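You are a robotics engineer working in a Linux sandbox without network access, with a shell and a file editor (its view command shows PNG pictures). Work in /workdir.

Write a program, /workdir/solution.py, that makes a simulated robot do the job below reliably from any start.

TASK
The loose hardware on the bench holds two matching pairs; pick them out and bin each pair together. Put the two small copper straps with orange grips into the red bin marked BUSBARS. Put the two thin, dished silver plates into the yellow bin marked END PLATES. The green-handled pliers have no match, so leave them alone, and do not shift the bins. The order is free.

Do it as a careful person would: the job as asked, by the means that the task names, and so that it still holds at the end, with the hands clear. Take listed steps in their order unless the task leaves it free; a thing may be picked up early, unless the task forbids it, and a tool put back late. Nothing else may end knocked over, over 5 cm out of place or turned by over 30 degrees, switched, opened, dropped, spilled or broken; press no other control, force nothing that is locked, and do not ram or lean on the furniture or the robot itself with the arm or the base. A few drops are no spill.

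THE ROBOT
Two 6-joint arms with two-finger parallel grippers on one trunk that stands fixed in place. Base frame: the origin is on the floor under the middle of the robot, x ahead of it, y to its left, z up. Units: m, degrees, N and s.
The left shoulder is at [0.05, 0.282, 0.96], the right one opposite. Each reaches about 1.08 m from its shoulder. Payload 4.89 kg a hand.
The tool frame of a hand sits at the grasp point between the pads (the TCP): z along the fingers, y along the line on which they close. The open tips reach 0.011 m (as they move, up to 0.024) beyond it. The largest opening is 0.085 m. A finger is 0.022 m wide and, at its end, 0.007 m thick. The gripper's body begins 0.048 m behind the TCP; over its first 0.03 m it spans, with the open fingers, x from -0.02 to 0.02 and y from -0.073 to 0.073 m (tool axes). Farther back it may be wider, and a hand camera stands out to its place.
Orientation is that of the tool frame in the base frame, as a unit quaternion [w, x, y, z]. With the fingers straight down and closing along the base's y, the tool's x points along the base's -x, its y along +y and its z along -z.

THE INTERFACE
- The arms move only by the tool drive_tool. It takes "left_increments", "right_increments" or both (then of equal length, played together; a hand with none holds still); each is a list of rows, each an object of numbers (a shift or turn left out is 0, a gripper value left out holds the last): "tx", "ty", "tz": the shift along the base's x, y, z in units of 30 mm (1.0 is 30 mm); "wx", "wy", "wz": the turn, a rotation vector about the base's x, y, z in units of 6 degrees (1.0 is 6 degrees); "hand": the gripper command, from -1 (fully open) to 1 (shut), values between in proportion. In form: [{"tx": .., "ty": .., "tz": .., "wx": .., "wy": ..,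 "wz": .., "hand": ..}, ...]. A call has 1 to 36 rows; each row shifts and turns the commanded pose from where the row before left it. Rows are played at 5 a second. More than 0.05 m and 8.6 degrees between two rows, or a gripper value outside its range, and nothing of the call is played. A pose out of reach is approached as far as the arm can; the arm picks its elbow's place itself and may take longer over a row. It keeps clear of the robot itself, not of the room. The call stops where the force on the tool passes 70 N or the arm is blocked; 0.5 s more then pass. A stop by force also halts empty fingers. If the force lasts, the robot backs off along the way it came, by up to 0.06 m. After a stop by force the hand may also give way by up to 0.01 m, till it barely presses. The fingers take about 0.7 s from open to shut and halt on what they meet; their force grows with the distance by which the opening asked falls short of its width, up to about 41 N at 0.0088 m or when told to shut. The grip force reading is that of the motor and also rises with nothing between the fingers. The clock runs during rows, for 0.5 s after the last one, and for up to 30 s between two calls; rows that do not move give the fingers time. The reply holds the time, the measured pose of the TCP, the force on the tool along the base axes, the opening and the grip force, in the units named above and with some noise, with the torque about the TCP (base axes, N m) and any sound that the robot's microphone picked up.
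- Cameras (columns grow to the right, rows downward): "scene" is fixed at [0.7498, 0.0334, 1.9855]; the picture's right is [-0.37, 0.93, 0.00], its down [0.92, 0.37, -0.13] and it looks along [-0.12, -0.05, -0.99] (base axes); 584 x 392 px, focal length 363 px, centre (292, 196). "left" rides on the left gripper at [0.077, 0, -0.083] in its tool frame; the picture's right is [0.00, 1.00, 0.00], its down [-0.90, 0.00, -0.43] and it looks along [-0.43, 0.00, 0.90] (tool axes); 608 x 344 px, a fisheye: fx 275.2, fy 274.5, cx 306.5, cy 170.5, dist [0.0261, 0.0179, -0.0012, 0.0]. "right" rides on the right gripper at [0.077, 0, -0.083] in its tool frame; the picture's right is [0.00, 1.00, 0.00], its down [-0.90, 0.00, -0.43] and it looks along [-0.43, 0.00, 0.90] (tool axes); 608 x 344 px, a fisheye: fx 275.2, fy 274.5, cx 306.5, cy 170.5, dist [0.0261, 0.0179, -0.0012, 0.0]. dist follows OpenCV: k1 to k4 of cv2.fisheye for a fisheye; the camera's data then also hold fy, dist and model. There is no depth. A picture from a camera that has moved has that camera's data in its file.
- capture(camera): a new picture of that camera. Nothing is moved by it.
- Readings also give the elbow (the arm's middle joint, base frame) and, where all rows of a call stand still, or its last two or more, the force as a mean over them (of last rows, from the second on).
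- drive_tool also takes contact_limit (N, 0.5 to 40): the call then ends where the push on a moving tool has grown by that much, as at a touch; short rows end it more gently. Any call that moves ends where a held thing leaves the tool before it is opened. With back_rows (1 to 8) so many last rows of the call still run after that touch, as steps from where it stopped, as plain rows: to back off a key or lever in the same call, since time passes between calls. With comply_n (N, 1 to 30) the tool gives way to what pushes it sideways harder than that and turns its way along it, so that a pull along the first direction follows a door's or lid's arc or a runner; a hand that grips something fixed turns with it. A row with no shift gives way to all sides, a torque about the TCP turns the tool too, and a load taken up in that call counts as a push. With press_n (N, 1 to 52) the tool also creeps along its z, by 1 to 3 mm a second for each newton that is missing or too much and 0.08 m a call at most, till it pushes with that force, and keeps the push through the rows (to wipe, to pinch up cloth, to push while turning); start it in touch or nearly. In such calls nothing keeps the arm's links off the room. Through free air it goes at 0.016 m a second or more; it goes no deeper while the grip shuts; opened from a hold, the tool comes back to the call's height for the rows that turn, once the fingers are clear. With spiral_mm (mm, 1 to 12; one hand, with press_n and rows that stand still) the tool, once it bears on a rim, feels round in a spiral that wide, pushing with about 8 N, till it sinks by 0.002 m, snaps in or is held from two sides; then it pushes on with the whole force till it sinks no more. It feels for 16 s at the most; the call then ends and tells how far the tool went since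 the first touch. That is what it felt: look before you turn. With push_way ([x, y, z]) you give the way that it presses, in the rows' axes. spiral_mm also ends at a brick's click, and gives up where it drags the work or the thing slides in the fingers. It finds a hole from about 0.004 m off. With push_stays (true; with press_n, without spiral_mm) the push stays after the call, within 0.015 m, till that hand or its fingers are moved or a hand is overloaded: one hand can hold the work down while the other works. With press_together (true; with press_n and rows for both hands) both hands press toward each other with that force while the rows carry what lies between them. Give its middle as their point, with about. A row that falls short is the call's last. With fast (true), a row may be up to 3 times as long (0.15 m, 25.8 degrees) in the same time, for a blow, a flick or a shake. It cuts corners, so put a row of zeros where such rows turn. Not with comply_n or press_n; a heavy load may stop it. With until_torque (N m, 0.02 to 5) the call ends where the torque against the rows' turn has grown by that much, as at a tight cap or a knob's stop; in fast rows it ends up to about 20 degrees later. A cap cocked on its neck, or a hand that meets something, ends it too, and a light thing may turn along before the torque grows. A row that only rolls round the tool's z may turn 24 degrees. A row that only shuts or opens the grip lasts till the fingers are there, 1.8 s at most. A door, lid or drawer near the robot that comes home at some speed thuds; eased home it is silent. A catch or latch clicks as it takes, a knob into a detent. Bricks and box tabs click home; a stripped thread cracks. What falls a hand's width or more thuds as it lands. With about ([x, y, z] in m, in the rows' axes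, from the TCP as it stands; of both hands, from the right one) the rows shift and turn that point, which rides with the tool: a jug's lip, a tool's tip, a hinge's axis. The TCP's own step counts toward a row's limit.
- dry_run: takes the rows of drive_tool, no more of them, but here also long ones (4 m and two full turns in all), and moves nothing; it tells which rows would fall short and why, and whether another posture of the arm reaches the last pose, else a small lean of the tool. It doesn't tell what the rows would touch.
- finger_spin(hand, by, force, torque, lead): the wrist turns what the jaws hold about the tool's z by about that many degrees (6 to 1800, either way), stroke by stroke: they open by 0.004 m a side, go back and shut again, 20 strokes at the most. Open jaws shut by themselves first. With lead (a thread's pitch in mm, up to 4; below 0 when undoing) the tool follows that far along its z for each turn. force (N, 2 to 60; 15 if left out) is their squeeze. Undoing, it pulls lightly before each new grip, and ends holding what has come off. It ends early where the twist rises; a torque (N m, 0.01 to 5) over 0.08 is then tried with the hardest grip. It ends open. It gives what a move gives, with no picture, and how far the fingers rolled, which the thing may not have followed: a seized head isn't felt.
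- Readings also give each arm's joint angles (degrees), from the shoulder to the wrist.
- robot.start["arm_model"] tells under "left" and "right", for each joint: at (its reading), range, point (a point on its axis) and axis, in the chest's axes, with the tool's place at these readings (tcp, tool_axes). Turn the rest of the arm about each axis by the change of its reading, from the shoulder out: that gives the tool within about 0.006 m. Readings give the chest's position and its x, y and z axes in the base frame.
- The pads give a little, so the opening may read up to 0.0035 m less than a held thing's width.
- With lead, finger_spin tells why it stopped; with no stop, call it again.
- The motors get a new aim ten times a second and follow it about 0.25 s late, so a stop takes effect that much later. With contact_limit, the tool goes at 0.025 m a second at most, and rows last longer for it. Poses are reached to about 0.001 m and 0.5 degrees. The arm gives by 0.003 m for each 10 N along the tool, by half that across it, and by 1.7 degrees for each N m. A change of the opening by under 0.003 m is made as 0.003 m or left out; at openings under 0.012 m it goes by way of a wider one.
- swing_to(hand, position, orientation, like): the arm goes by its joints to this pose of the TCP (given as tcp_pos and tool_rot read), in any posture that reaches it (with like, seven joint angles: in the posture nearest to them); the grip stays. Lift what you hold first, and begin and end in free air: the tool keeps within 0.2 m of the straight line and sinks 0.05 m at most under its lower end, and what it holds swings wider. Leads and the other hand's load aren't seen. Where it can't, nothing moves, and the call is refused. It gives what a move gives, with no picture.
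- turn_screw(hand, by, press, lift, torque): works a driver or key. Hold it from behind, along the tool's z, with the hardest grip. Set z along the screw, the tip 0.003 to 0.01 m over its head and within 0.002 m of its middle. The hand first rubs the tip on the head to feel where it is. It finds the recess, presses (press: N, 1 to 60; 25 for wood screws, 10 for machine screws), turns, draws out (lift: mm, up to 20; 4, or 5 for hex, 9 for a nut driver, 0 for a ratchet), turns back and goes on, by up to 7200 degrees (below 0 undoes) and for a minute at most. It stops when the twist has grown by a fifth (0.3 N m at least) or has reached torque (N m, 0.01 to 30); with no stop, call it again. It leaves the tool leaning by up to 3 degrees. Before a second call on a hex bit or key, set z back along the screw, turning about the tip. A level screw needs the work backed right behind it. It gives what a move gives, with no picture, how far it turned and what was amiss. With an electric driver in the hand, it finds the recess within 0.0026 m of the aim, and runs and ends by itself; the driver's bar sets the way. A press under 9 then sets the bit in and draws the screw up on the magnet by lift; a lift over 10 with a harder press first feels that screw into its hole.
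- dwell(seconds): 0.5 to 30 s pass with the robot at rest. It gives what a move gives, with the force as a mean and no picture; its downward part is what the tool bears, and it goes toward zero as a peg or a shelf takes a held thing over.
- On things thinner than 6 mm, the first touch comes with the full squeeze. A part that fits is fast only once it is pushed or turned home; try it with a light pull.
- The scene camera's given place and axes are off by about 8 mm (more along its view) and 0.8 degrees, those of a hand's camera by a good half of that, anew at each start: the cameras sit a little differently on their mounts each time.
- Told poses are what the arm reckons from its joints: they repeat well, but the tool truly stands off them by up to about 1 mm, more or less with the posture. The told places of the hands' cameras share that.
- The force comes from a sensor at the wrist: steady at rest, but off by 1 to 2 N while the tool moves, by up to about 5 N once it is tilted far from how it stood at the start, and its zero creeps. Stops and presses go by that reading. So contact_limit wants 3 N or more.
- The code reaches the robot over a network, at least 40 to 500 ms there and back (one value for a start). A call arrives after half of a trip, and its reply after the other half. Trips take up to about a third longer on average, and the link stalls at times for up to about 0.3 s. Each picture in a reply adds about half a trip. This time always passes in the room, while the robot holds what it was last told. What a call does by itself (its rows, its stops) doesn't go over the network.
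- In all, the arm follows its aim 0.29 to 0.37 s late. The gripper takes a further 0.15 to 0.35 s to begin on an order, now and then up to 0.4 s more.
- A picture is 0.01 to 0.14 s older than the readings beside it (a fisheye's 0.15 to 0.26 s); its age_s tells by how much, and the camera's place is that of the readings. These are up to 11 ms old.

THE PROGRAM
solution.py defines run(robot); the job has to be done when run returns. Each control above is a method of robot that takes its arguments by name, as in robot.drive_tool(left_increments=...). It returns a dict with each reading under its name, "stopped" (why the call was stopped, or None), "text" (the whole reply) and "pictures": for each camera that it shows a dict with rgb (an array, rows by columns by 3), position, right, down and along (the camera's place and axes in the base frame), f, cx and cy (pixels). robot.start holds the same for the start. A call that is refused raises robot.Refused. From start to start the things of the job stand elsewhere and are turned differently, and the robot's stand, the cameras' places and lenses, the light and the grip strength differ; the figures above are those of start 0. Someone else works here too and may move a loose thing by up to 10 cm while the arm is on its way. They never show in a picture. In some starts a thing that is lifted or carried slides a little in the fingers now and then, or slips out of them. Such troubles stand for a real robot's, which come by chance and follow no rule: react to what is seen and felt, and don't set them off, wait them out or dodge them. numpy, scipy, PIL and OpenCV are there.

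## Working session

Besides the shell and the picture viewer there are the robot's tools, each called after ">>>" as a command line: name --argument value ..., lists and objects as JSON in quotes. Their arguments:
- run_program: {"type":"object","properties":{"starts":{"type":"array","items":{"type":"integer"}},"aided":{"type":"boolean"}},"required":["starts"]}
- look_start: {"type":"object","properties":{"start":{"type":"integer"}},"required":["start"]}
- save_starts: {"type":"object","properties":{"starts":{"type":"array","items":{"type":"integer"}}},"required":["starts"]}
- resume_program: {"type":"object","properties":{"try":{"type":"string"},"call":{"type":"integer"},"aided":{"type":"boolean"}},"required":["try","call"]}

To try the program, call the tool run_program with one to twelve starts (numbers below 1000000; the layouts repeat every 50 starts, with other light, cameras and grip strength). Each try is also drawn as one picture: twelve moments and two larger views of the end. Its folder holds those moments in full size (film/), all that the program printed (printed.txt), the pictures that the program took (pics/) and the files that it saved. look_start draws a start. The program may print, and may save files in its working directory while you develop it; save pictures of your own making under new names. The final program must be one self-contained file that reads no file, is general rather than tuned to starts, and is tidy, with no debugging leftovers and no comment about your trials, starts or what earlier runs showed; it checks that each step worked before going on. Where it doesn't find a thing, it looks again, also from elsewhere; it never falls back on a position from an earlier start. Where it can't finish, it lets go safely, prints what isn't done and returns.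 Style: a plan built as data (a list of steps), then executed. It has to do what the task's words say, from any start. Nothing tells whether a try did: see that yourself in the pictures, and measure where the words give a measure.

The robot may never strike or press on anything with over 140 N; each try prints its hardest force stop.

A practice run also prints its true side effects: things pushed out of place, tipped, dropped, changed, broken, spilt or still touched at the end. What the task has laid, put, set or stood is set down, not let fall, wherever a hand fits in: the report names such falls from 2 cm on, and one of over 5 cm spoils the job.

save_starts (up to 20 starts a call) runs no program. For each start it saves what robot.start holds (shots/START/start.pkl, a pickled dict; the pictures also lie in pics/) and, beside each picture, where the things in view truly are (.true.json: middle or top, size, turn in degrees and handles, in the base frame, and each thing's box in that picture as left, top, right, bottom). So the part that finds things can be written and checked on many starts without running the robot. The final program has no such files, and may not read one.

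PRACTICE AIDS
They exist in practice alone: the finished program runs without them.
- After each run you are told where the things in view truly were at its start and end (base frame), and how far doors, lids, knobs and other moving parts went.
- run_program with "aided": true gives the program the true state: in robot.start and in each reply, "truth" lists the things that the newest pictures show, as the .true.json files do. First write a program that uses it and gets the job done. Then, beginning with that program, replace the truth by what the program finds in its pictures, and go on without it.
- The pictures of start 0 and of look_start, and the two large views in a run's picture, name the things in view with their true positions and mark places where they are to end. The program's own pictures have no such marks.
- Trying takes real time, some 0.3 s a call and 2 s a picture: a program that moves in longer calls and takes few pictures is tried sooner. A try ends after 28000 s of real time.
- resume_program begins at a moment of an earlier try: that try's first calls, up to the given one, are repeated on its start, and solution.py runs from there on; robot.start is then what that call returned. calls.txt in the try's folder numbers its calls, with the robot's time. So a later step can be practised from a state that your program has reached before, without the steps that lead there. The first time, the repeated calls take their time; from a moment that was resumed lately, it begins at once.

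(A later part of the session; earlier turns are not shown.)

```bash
    bends = rng.integers(4, size=count)
    spread = rng.uniform(0.03, 0.2, count)
    corners = [np.broadcast_to(plate.xy, end.shape)]
    for i in range(3):
        y = plate.xy[1] + (end[:, 1] - plate.xy[1]) * rng.random(count) + spread * rng.uniform(-1, 1, count)
        via = world.spots(rng.uniform(PLATE_KEPT + 0.008, 0.18, count), y)
        corners.append(np.where((i < bends)[:, None], via, corners[-1]))
    corners = np.stack(corners + [end], 1)
    legs = norm(np.diff(corners, axis=1))
    length = legs.sum(1)
    gone = np.linspace(0, 1, points) * length[:, None]
    done = np.clip((gone[..., None] - (legs.cumsum(1) - legs)[:, None]) / (legs[:, None] + 1e-9), 0, 1)
    xy = corners[:, :1] + done @ np.diff(corners, axis=1)
    needed = np.abs(twist) / TURN_RATE
    span = needed + (length - needed) * rng.random(count)
    begin = (length - span) * rng.random(count)
    turned = twist[:, None] * np.clip((gone - begin[:, None]) / (span[:, None] + 1e-9), 0, 1)
    costs = np.where(length >= needed, 2.5 * length + 0.15 * bends + 0.4 * needed / (span + 1e-9), np.inf)
    return goal, costs, xy, plate.yaw + turned


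def plan_slide(world, plate, options, now):
    """A way to slide a plate, under two fingertips, to where it overhangs and can be pinched."""
    goals = grid(np.arange(-0.45, 0.451, 0.03), np.arange(-30, 31, 5))
    ends = Pose(np.column_stack([world.spots(PLATE_KEPT, goals[:, 0]), np.full(len(goals), BENCH + 0.003)]),
                turn('z', goals[:, 1]))
    worth = np.min([np.full(len(goals), np.inf)] + [cost + pinch_costs(world, side, ends, skew, roll)[0]
                                                    for cost, side, skew, roll in options[:8]], axis=0)
    worth += 1.5 * np.abs(goals[:, 0] - world.bin(BIN_FOR['plate']).xy[1])
    solids = world.solids(plate, room=max(LANE, world.depth(plate.xy) + 0.095))
    footprint = outline(*SIZE['plate'][:2], 0, 0.012)
    worth += crowding(clearance(carried(ends, footprint), solids), 0.008, 0.02)
    good = np.flatnonzero(worth < worth.min() + 3)
    if not len(good):
        return None
    goal, costs, xy, yaw = slide_paths(world, plate, goals[good], np.random.default_rng(0))
    costs += worth[good][goal]
    gone = norm(xy[:, 1] - xy[:, 0])[:, None] * np.arange(xy.shape[1])
    hand, slides = hand_points(SLIDE_OPENING), []
    for side, flip in itertools.product(SIGN, (90, -90)):
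        fingers = Pose((0.003 + tip_reach(SLIDE_OPENING)) * UP, turn('z', flip) @ DOWN)
        pose = compose(frame_of(plate), fingers)
        hover = slack(side, pose) > 0 and hover_over(world, side, pose, hand, plate, 0.12)
        if not hover or clearance(carried(backed(pose, np.array([0, 0.03])), hand), solids).min() < 0.002:
            continue
        body = np.vstack([footprint, carried(fingers, hand[np.abs(hand[:, 0]) > 0.045])])

        def frames(some):
            return Pose(vectors(xy[some, :, 0], xy[some, :, 1], BENCH + 0.003), turn('z', yaw[some]))

        def extra(some):
            gap = clearance(carried(frames(some), body), solids)
            eased = gap + np.maximum(0, 0.02 - gap[:, :1] - 0.2 * gone[some])
            joints = joints_for(side, compose(frames(some), fingers))
            leaps = np.nan_to_num(np.abs(np.diff(joints, axis=1))).max((1, 2)) > 60
            return (crowding(np.where(gap < np.minimum(gap[:, :1], 0.004) - 0.002, 0, eased).min(1), 0.006, 0.02)
                    + strain(side, compose(frames(some), fingers)).max(1) + np.where(leaps, np.inf, 0))

        best, cost = cheapest(costs[:], extra)
        if best is not None:
            slides.append(Slide(cost + effort(side, pose, now), side, hover, pose, compose(frames(best), fingers)))
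    return best_of(slides)


E
cat > dev/pt.py <<'E'
import sys,pickle,json,time,types,glob
import numpy as np,cv2
S=types.ModuleType('S');sys.modules['S']=S
exec(compile(''.join(open(f).read() for f in sorted(glob.glob('dev/src/[a-z]_*.py'))),'sol','exec'),S.__dict__)
EDGE=[586,536,536,486,586,536,486,536,536,586,586,536,486,536,536,536,536,586,586,586]
def truth(s):
    out={}
    for r in (s%50,s%50+50,s%50+100):
      for c in ['scene','left','right']:
        for t in json.load(open(f'shots/{r}/pics/000_{c}.true.json'))['things']: out[(t['name'],tuple(t['centre']))]=t
    return conv(list(out.values()))
def conv(ts):
    bins=sorted(t['centre'][1] for t in ts if t['name']=='parts bin');L=[]
    for t in ts:
        k={'copper busbar':'strap','pliers':'pliers','end plate':'plate'}.get(t['name']) or ('red' if t['centre'][1]>np.mean(bins) else 'yellow')
        L.append(S.Thing(k,np.array(t['centre'][:2]),t['yaw']-(90 if t['name']=='parts bin' else 0),0.003))
    return L
def world(s):
    w=S.World();w.edge=(EDGE[s]/1000+0.003,0,0.003);w.things=truth(s)
    if not w.of_kind('pliers'):
        for r in pickle.load(open('dev/res.pkl','rb')):
            if r['s']==s and r['cam']!='scene':
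                d=[d for d in r['D'] if d[0]=='pliers']
                if d: w.things.append(S.Thing('pliers',d[0][1],d[0][2],0.005));break
    return w
NOW={s:S.joints_for(s,S.Pose(np.array([0.4,-0.5*g,1.2]),S.DOWN)) for s,g in S.SIGN.items()}
E
cat > dev/t4.py <<'E'
import sys; sys.path.insert(0,'dev')
from pt import *
np.set_printoptions(suppress=True,precision=2,linewidth=200)
def job(s):
    w=world(s);o=[f'== {s} edge {EDGE[s]} '+' '.join(f'{b.kind}{b.xy}/{S.wrap(b.yaw):.0f}' for b in w.of_kind('red','yellow'))]
    for st in w.unsorted('strap'):
        t0=time.time();p=S.plan_pick(w,st,NOW)
        if not p: o.append(f'  strap {st.xy} NONE');continue
        pl=S.plan_place(w,p.side,st,S.compose(S.inverted(p.pose),S.frame_of(st)),p.width,None if p.relay else w.bin('red'),NOW)
        o.append(f'  strap {st.xy} {p.side} cost {p.cost:.2f} w {p.width} op {p.opening:.3f} lean {np.degrees(np.arccos(-p.pose.R[2,2])):.0f} relay {p.relay} | '+(f'place {pl.cost:.2f} lean {np.degrees(np.arccos(-pl.pose.R[2,2])):.0f}' if pl else 'NOPLACE')+f' t {time.time()-t0:.1f}')
        if pl and not p.relay: st.xy,st.yaw,st.base=pl.thing.xy,pl.thing.yaw,pl.thing.base
        else: w.things.remove(st)
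    t0=time.time();opts=S.pinch_options(w,None)
    o.append('  opts '+' '.join(f'{c:.1f}{sd[0]}{k}/{r}' for c,sd,k,r in opts[:8])+f' t {time.time()-t0:.1f}')
    for k in range(2):
        t0=time.time();L=[(S.plan_slide(w,p,opts,NOW),p) for p in w.unsorted('plate')];L=[l for l in L if l[0]]
        if not L: o.append('  plate NONE');break
        sl,p=min(L,key=lambda l:l[0].cost);start=p.xy,p.yaw
        p.xy=sl.path.p[-1,:2];p.yaw=p.yaw+S.heading((sl.path.R[-1]@sl.path.R[0].T)[:,0])
        pi=S.plan_pinch(w,p,opts)
        lay=pi and S.plan_lay(w,pi.side,p,pi.grip)
        o.append(f'  plate {start[0]}/{S.wrap(start[1],180):.0f} {sl.side} cost {sl.cost:.2f} len {S.norm(np.diff(sl.path.p,axis=0)).sum():.2f} -> {p.xy}/{S.wrap(p.yaw,180):.0f} | '+(f'pinch {pi.side} {pi.cost:.2f} psi {S.heading(pi.pose.R[:,2]):.0f} from {pi.approach.p-pi.pose.p} | way {lay.way} last {lay.stages[-1]}' if pi else 'NOPINCH')+f' t {time.time()-t0:.1f}')
        w.things.remove(p)
    return '\n'.join(o)
if __name__=='__main__':
    from multiprocessing import Pool
    with Pool(2) as p:
        for r in p.imap(job,eval(sys.argv[1])): print(r)
E
export OMP_NUM_THREADS=1; time python dev/t4.py 'range(20)'
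```

```text
== 0 edge 586 red[0.93 0.1 ]/-86 yellow[ 0.92 -0.13]/-180
  strap [0.8  0.32] left cost 3.29 w 0.044 op 0.070 lean 0 relay False | place 2.50 lean 16 t 4.8
  strap [ 0.62 -0.13] right cost 0.13 w 0.025 op 0.051 lean 0 relay True | place 0.29 lean 0 t 5.1
  opts 1.3r0/-90 1.3r0/90 1.5r10/90 2.4r-10/-90 2.8r10/-90 3.9r-10/90 4.1r20/90 4.6r20/-90 t 0.6
  plate [0.69 0.09]/11 left cost 1.94 len 0.08 -> [0.62 0.06]/10 | pinch right 1.28 psi 10 from [-0.04 -0.01  0.  ] | way -1 last [22.   67.    0.05  0.03] t 1.1
  plate [ 0.75 -0.32]/77 right cost 3.25 len 0.42 -> [0.62 0.06]/10 | pinch right 1.28 psi 10 from [-0.04 -0.01  0.  ] | way -1 last [22.   67.    0.05  0.03] t 0.4
== 1 edge 536 red[0.84 0.04]/-80 yellow[ 0.87 -0.22]/-180
  strap [0.62 0.12] left cost 2.10 w 0.044 op 0.070 lean 12 relay False | place 1.11 lean 12 t 11.3
  strap [ 0.62 -0.09] right cost 0.14 w 0.025 op 0.051 lean 0 relay True | place 0.43 lean 0 t 9.3
  opts 1.2r0/-90 1.2r0/90 1.5r-10/-90 1.5r10/90 2.8r-10/90 2.8r10/-90 4.1r-20/-90 4.1r20/90 t 0.8
  plate [0.64 0.03]/0 left cost 2.45 len 0.07 -> [0.57 0.03]/5 | pinch right 1.60 psi 5 from [0.   0.09 0.  ] | way -1 last [22.   67.    0.05  0.03] t 2.2
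  plate [ 0.75 -0.49]/65 right cost 3.94 len 0.67 -> [0.57 0.12]/20 | pinch right 1.32 psi 20 from [-0.04 -0.02  0.  ] | way -1 last [22.   67.    0.05  0.03] t 0.5
== 2 edge 536 red[0.84 0.15]/98 yellow[ 0.83 -0.12]/78
  strap [0.58 0.28] left cost 2.36 w 0.044 op 0.070 lean 0 relay False | place 1.76 lean 16 t 10.0
  strap [ 0.65 -0.01] left cost 2.13 w 0.044 op 0.070 lean 12 relay False | place 1.13 lean 12 t 9.0
  opts 1.6r0/90 1.7r0/-90 2.1r-10/-90 3.1r-10/90 4.1r-20/-90 4.8r-20/90 5.2l20/90 5.6l30/90 t 0.7
  plate [0.59 0.11]/80 left cost 3.66 len 0.34 -> [0.57 0.15]/15 | pinch right 1.71 psi 15 from [-0.04 -0.01  0.  ] | way 1 last [22.   73.    0.07  0.03] t 5.2
  plate [ 0.6  -0.13]/-80 right cost 3.85 len 0.44 -> [0.57 0.15]/20 | pinch right 1.66 psi 20 from [-0.04 -0.02  0.  ] | way 1 last [22.   73.    0.07  0.03] t 0.7
== 3 edge 486 red[ 0.82 -0.07]/-101 yellow[ 0.82 -0.3 ]/-180
  strap [0.57 0.14] right cost 2.34 w 0.044 op 0.070 lean 0 relay False | place 1.76 lean 16 t 12.3
  strap [ 0.52 -0.44] right cost 2.61 w 0.044 op 0.070 lean 0 relay False | place 1.87 lean 16 t 11.6
  opts 1.2r0/-90 1.2r0/90 1.5r-10/-90 1.5r10/90 2.8r-10/90 2.8r10/-90 4.1r-20/-90 4.1r20/90 t 0.9
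  plate [ 0.58 -0.1 ]/36 left cost 3.51 len 0.22 -> [0.52 0.12]/25 | pinch right 2.04 psi 25 from [0.   0.09 0.  ] | way -1 last [22.   67.    0.05  0.03] t 9.1
  plate [ 0.64 -0.53]/-70 right cost 4.72 len 0.66 -> [0.52 0.12]/25 | pinch right 2.04 psi 25 from [0.   0.09 0.  ] | way -1 last [22.   67.    0.05  0.03] t 0.7
== 4 edge 586 red[0.94 0.07]/-85 yellow[ 0.9  -0.25]/171
  strap [0.75 0.34] left cost 3.41 w 0.044 op 0.070 lean 12 relay False | place 2.50 lean 20 t 3.4
  strap [ 0.75 -0.02] right cost 0.17 w 0.025 op 0.051 lean 0 relay True | place 0.15 lean 0 t 4.5
  opts 1.2r0/-90 1.2r0/90 1.5r-10/-90 1.5r10/90 2.8r-10/90 2.8r10/-90 4.1r-20/-90 4.1r20/90 t 0.7
  plate [0.68 0.15]/-15 left cost 2.37 len 0.16 -> [0.62 0.  ]/0 | pinch right 1.25 psi 0 from [-0.04  0.    0.  ] | way -1 last [22.   67.    0.05  0.03] t 1.0
  plate [ 0.67 -0.3 ]/-43 right cost 2.79 len 0.25 -> [ 0.62 -0.06]/-5 | pinch right 1.45 psi -5 from [-0.04  0.    0.  ] | way -1 last [22.   67.    0.05  0.03] t 0.5
== 5 edge 536 red[0.82 0.11]/-84 yellow[ 0.89 -0.22]/-61
  strap [0.64 0.02] left cost 2.39 w 0.044 op 0.070 lean 0 relay False | place 1.76 lean 16 t 10.7
  strap [ 0.6  -0.16] left cost 2.52 w 0.044 op 0.070 lean 0 relay False | place 1.89 lean 16 t 10.3
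  opts 2.1r10/90 3.1r10/-90 4.1r20/90 4.8r20/-90 4.8r-20/-90 5.3r-20/90 5.6r-30/-90 5.6r30/90 t 0.3
  plate [0.61 0.13]/-4 left cost 3.24 len 0.04 -> [0.57 0.12]/-5 | pinch right 2.45 psi 5 from [ 0.   -0.09  0.  ] | way 1 last [15.   78.    0.08  0.02] t 0.8
  plate [ 0.61 -0.32]/-78 right cost 4.34 len 0.47 -> [0.57 0.15]/10 | pinch right 2.10 psi 20 from [-0.04 -0.02  0.  ] | way 1 last [15.   78.    0.08  0.02] t 0.4
== 6 edge 486 red[0.83 0.11]/-64 yellow[ 0.84 -0.25]/-137
  strap [0.56 0.37] left cost 2.43 w 0.044 op 0.070 lean 0 relay False | place 1.76 lean 16 t 12.9
  strap [ 0.54 -0.07] left cost 2.66 w 0.044 op 0.070 lean 0 relay False | place 1.84 lean 16 t 11.8
  opts 1.2r0/-90 1.2r0/90 1.5r-10/-90 1.5r10/90 2.8r-10/90 2.8r10/-90 4.1r-20/-90 4.1r20/90 t 0.5
  plate [0.59 0.2 ]/55 left cost 3.48 len 0.16 -> [0.52 0.15]/25 | pinch right 1.81 psi 25 from [0.   0.09 0.  ] | way -1 last [22.   67.    0.05  0.03] t 16.1
  plate [ 0.64 -0.13]/88 right cost 3.79 len 0.33 -> [0.52 0.18]/25 | pinch right 1.78 psi 25 from [0.   0.09 0.  ] | way -1 last [22.   67.    0.05  0.03] t 3.0
== 7 edge 536 red[ 0.84 -0.01]/-76 yellow[ 0.87 -0.28]/-180
  strap [0.68 0.2 ] left cost 2.43 w 0.044 op 0.070 lean 0 relay False | place 1.85 lean 16 t 8.0
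  strap [ 0.59 -0.28] right cost 0.13 w 0.025 op 0.051 lean 0 relay True | place 0.57 lean 0 t 8.8
  opts 1.2r0/-90 1.2r0/90 1.5r-10/-90 1.5r10/90 2.8r-10/90 2.8r10/-90 4.1r-20/-90 4.1r20/90 t 0.5
  plate [0.66 0.01]/-82 right cost 3.64 len 0.41 -> [0.57 0.15]/20 | pinch right 1.25 psi 20 from [-0.04 -0.02  0.  ] | way -1 last [22.   67.    0.05  0.03] t 3.6
  plate [ 0.6  -0.47]/-69 right cost 3.75 len 0.50 -> [0.57 0.03]/5 | pinch right 1.60 psi 5 from [0.   0.09 0.  ] | way -1 last [22.   67.    0.05  0.03] t 0.4
== 8 edge 536 red[0.86 0.15]/-179 yellow[ 0.9  -0.11]/118
  strap [0.71 0.34] left cost 2.31 w 0.044 op 0.070 lean 0 relay False | place 1.75 lean 16 t 6.0
  strap [ 0.7  -0.13] left cost 2.84 w 0.044 op 0.070 lean 0 relay False | place 2.34 lean 16 t 7.8
  opts 4.1r20/90 4.6r20/-90 5.6r30/90 7.1r-30/90 7.1r30/-90 8.6r-30/-90 t 0.2
  plate [0.63 0.19]/1 left cost 4.81 len 0.07 -> [0.57 0.15]/0 | pinch right 4.09 psi 20 from [-0.04 -0.02  0.  ] | way -1 last [30.   68.    0.07  0.03] t 0.7
  plate [ 0.68 -0.29]/-6 right cost 5.58 len 0.31 -> [ 0.57 -0.  ]/-15 | pinch right 4.46 psi 5 from [0.   0.09 0.  ] | way -1 last [30.   68.    0.07  0.03] t 0.3
== 9 edge 586 red[0.92 0.16]/-180 yellow[ 0.93 -0.11]/146
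  strap [0.65 0.27] left cost 2.34 w 0.044 op 0.070 lean 0 relay False | place 1.77 lean 16 t 5.4
  strap [ 0.64 -0.07] left cost 3.19 w 0.044 op 0.070 lean 0 relay False | place 2.34 lean 16 t 4.4
  opts 4.0r10/90 4.0r10/-90 4.1r20/90 4.6r20/-90 5.6r30/90 7.1r30/-90 t 0.3
  plate [0.7  0.14]/-12 left cost 4.73 len 0.16 -> [0.62 0.  ]/-10 | pinch right 3.99 psi 0 from [-0.04  0.    0.  ] | way -1 last [30.   62.    0.04  0.03] t 0.8
  plate [ 0.66 -0.25]/7 right cost 5.07 len 0.23 -> [ 0.62 -0.03]/-10 | pinch right 4.07 psi 0 from [-0.04  0.    0.  ] | way -1 last [30.   62.    0.04  0.03] t 0.4
== 10 edge 586 red[0.94 0.17]/-90 yellow[ 0.88 -0.15]/-74
  strap [0.77 0.36] left cost 3.11 w 0.044 op 0.070 lean 0 relay False | place 2.58 lean 16 t 3.4
  strap [0.77 0.06] left cost 0.17 w 0.025 op 0.051 lean 0 relay True | place 0.15 lean 0 t 3.6
  opts 4.6r-20/90 4.8r20/-90 5.6r20/90 5.8r30/90 7.1r-30/90 7.1r30/-90 t 0.2
  plate [0.64 0.28]/81 left cost 6.44 len 0.34 -> [0.62 0.03]/20 | pinch right 4.65 psi 0 from [-0.04 -0.    0.  ] | way -1 last [38.   58.    0.04  0.03] t 0.4
  plate [ 0.69 -0.25]/87 right cost 6.52 len 0.35 -> [0.62 0.09]/25 | pinch right 4.77 psi 5 from [-0.04 -0.    0.  ] | way -1 last [38.   58.    0.04  0.03] t 0.2
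== 11 edge 536 red[0.87 0.25]/-180 yellow[0.88 0.02]/66
  strap [0.63 0.6 ] left cost 2.40 w 0.044 op 0.070 lean 0 relay False | place 1.75 lean 16 t 7.5
  strap [0.62 0.03] left cost 2.86 w 0.044 op 0.070 lean 0 relay False | place 2.32 lean 16 t 7.9
  opts 3.6r-10/-90 3.6r-10/90 4.1r-20/-90 4.8r-20/90 5.6r-30/-90 5.8l-30/-90 7.1l-30/90 7.1l30/-90 t 0.3
  plate [0.68 0.42]/2 left cost 5.15 len 0.22 -> [0.57 0.24]/25 | pinch right 3.79 psi 15 from [-0.04 -0.01  0.  ] | way 1 last [30.   68.    0.07  0.03] t 0.6
  plate [ 0.75 -0.22]/12 right cost 5.18 len 0.32 -> [0.57 0.03]/15 | pinch right 4.04 psi 5 from [0.   0.09 0.  ] | way 1 last [30.   68.    0.07  0.03] t 0.3
== 12 edge 486 red[0.82 0.21]/-180 yellow[ 0.88 -0.16]/107
  strap [0.55 0.26] left cost 2.31 w 0.044 op 0.070 lean 0 relay False | place 1.74 lean 16 t 9.3
  strap [0.72 0.07] right cost 0.57 w 0.025 op 0.051 lean 12 relay True | place 0.27 lean 12 t 8.3
  opts 4.6r20/-90 4.8r-20/90 4.9r20/90 5.7r30/90 7.1r-30/90 7.1r30/-90 t 0.2
  plate [0.58 0.12]/80 left cost 6.79 len 0.32 -> [0.52 0.24]/25 | pinch right 4.70 psi 45 from [-0.03 -0.03  0.  ] | way -1 last [38.   58.    0.04  0.03] t 2.9
  plate [ 0.71 -0.29]/-88 right cost 6.99 len 0.53 -> [0.52 0.21]/20 | pinch right 4.69 psi 40 from [-0.03 -0.03  0.  ] | way -1 last [38.   58.    0.04  0.03] t 0.2
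== 13 edge 536 red[0.87 0.17]/90 yellow[ 0.83 -0.16]/100
  strap [0.77 0.23] left cost 3.70 w 0.044 op 0.070 lean 24 relay False | place 2.11 lean 8 t 3.8
  strap [ 0.6  -0.09] left cost 0.17 w 0.025 op 0.051 lean 0 relay True | place 0.47 lean 0 t 6.7
  opts 2.5r0/90 2.8r10/-90 3.1r-10/90 4.6r20/-90 4.8r-20/90 5.3r0/-90 5.6l30/90 7.0r30/90 t 0.4
  plate [0.62 0.07]/63 left cost 4.26 len 0.22 -> [0.57 0.15]/20 | pinch right 2.53 psi 20 from [-0.04 -0.02  0.  ] | way 1 last [22.   73.    0.07  0.03] t 0.7
  plate [ 0.62 -0.24]/-24 right cost 4.23 len 0.28 -> [0.57 0.03]/5 | pinch right 2.88 psi 5 from [0.   0.09 0.  ] | way 1 last [22.   73.    0.07  0.03] t 0.3
== 14 edge 536 red[0.91 0.14]/-90 yellow[ 0.85 -0.2 ]/103
  strap [0.62 0.34] left cost 0.16 w 0.025 op 0.051 lean 0 relay True | place 0.15 lean 0 t 5.1
  strap [ 0.58 -0.13] left cost 3.15 w 0.044 op 0.070 lean 0 relay False | place 2.39 lean 16 t 4.3
  opts 2.8r10/-90 3.1r-10/90 3.8r-10/-90 4.6r20/-90 4.8r-20/90 5.8r20/90 5.8r30/90 7.1r-30/90 t 0.3
  plate [ 0.64 -0.33]/-46 right cost 4.84 len 0.31 -> [ 0.57 -0.03]/-10 | pinch right 3.45 psi 0 from [0.   0.09 0.  ] | way -1 last [30.   62.    0.04  0.03] t 0.8
  plate [0.66 0.14]/-75 left cost 5.30 len 0.37 -> [0.57 0.  ]/-5 | pinch right 3.21 psi 5 from [0.   0.09 0.  ] | way -1 last [30.   62.    0.04  0.03] t 0.5
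== 15 edge 536 red[0.83 0.21]/99 yellow[ 0.87 -0.04]/-180
  strap [0.69 0.46] left cost 2.08 w 0.044 op 0.070 lean 12 relay False | place 1.14 lean 12 t 7.8
  strap [0.68 0.04] left cost 0.74 w 0.025 op 0.051 lean 0 relay True | place 0.15 lean 0 t 9.0
  opts 1.2r0/-90 1.2r0/90 1.5r10/90 2.1r-10/-90 2.8r10/-90 3.3l-10/-90 3.3l-10/90 3.6r-10/90 t 0.5
  plate [0.66 0.17]/71 left cost 3.06 len 0.25 -> [0.57 0.21]/25 | pinch right 1.39 psi 25 from [-0.04 -0.02  0.  ] | way -1 last [22.   67.    0.05  0.03] t 0.7
  plate [ 0.74 -0.22]/76 right cost 3.28 len 0.36 -> [0.57 0.06]/10 | pinch right 1.55 psi 10 from [0.   0.09 0.  ] | way -1 last [22.   67.    0.05  0.03] t 0.3
== 16 edge 536 red[ 0.85 -0.2 ]/-172 yellow[ 0.87 -0.4 ]/-180
  strap [ 0.58 -0.02] right cost 2.30 w 0.044 op 0.070 lean 0 relay False | place 1.75 lean 16 t 9.7
  strap [ 0.57 -0.31] right cost 2.54 w 0.044 op 0.070 lean 0 relay False | place 1.89 lean 16 t 11.2
  opts 1.2r0/-90 1.2r0/90 1.5r-10/-90 1.5r10/90 2.8r-10/90 2.8r10/-90 4.1r-20/-90 4.1r20/90 t 0.8
  plate [ 0.65 -0.14]/-88 right cost 4.16 len 0.43 -> [0.57 0.03]/10 | pinch right 1.75 psi 10 from [0.   0.09 0.  ] | way -1 last [22.   67.    0.05  0.03] t 9.1
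  plate [ 0.64 -0.62]/77 right cost 4.24 len 0.66 -> [0.57 0.03]/5 | pinch right 1.60 psi 5 from [0.   0.09 0.  ] | way -1 last [22.   67.    0.05  0.03] t 1.2
== 17 edge 586 red[0.92 0.19]/-83 yellow[ 0.9  -0.19]/-24
  strap [0.66 0.23] left cost 3.20 w 0.044 op 0.070 lean 0 relay False | place 2.38 lean 16 t 4.7
  strap [ 0.66 -0.05] left cost 0.27 w 0.025 op 0.051 lean 0 relay True | place 0.32 lean 0 t 4.1
  opts 1.6r0/-90 1.6r0/90 2.1r10/90 3.1r10/-90 3.1r-10/-90 3.7r-10/90 4.1r20/90 4.8r20/-90 t 0.3
  plate [0.69 0.06]/17 left cost 2.49 len 0.08 -> [0.62 0.09]/15 | pinch right 1.66 psi 15 from [-0.04 -0.01  0.  ] | way 1 last [22.   73.    0.07  0.03] t 0.9
  plate [ 0.65 -0.34]/-70 right cost 3.46 len 0.37 -> [0.62 0.03]/0 | pinch right 1.68 psi 0 from [-0.04  0.    0.  ] | way 1 last [22.   73.    0.07  0.03] t 0.4
== 18 edge 586 red[0.97 0.12]/81 yellow[ 0.93 -0.2 ]/-96
  strap [0.82 0.21] left cost 0.41 w 0.025 op 0.051 lean 0 relay True | place 0.31 lean 0 t 2.9
  strap [0.72 0.05] left cost 0.16 w 0.025 op 0.051 lean 0 relay True | place 0.15 lean 0 t 2.3
  opts 4.3r-20/-90 4.6r-20/90 5.6r-30/-90 7.1r-30/90 8.7r30/-90 t 0.2
  plate [ 0.76 -0.4 ]/-7 right cost 5.99 len 0.40 -> [ 0.62 -0.03]/15 | pinch right 4.48 psi -5 from [-0.04  0.    0.  ] | way -1 last [30.   68.    0.07  0.03] t 0.5
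  plate [0.71 0.19]/-66 left cost 6.70 len 0.42 -> [ 0.62 -0.03]/15 | pinch right 4.48 psi -5 from [-0.04  0.    0.  ] | way -1 last [30.   68.    0.07  0.03] t 0.3
== 19 edge 586 red[0.92 0.05]/-179 yellow[ 0.9  -0.19]/-152
  strap [0.66 0.27] left cost 2.64 w 0.044 op 0.070 lean 0 relay False | place 1.94 lean 16 t 4.8
  strap [ 0.68 -0.19] right cost 0.13 w 0.025 op 0.051 lean 0 relay True | place 0.43 lean 0 t 5.2
  opts 1.2r0/-90 1.2r0/90 1.5r-10/-90 1.5r10/90 2.8r-10/90 2.8r10/-90 4.1r-20/-90 4.1r20/90 t 0.5
  plate [ 0.79 -0.4 ]/-2 right cost 3.36 len 0.33 -> [ 0.62 -0.15]/-15 | pinch right 2.06 psi -15 from [-0.04  0.01  0.  ] | way -1 last [22.   67.    0.05  0.03] t 0.7
  plate [0.73 0.02]/-86 left cost 3.51 len 0.41 -> [0.62 0.15]/15 | pinch right 1.23 psi 15 from [-0.04 -0.01  0.  ] | way -1 last [22.   67.    0.05  0.03] t 0.4
real	3m10.301s
user	5m55.807s
sys	0m8.020s
```

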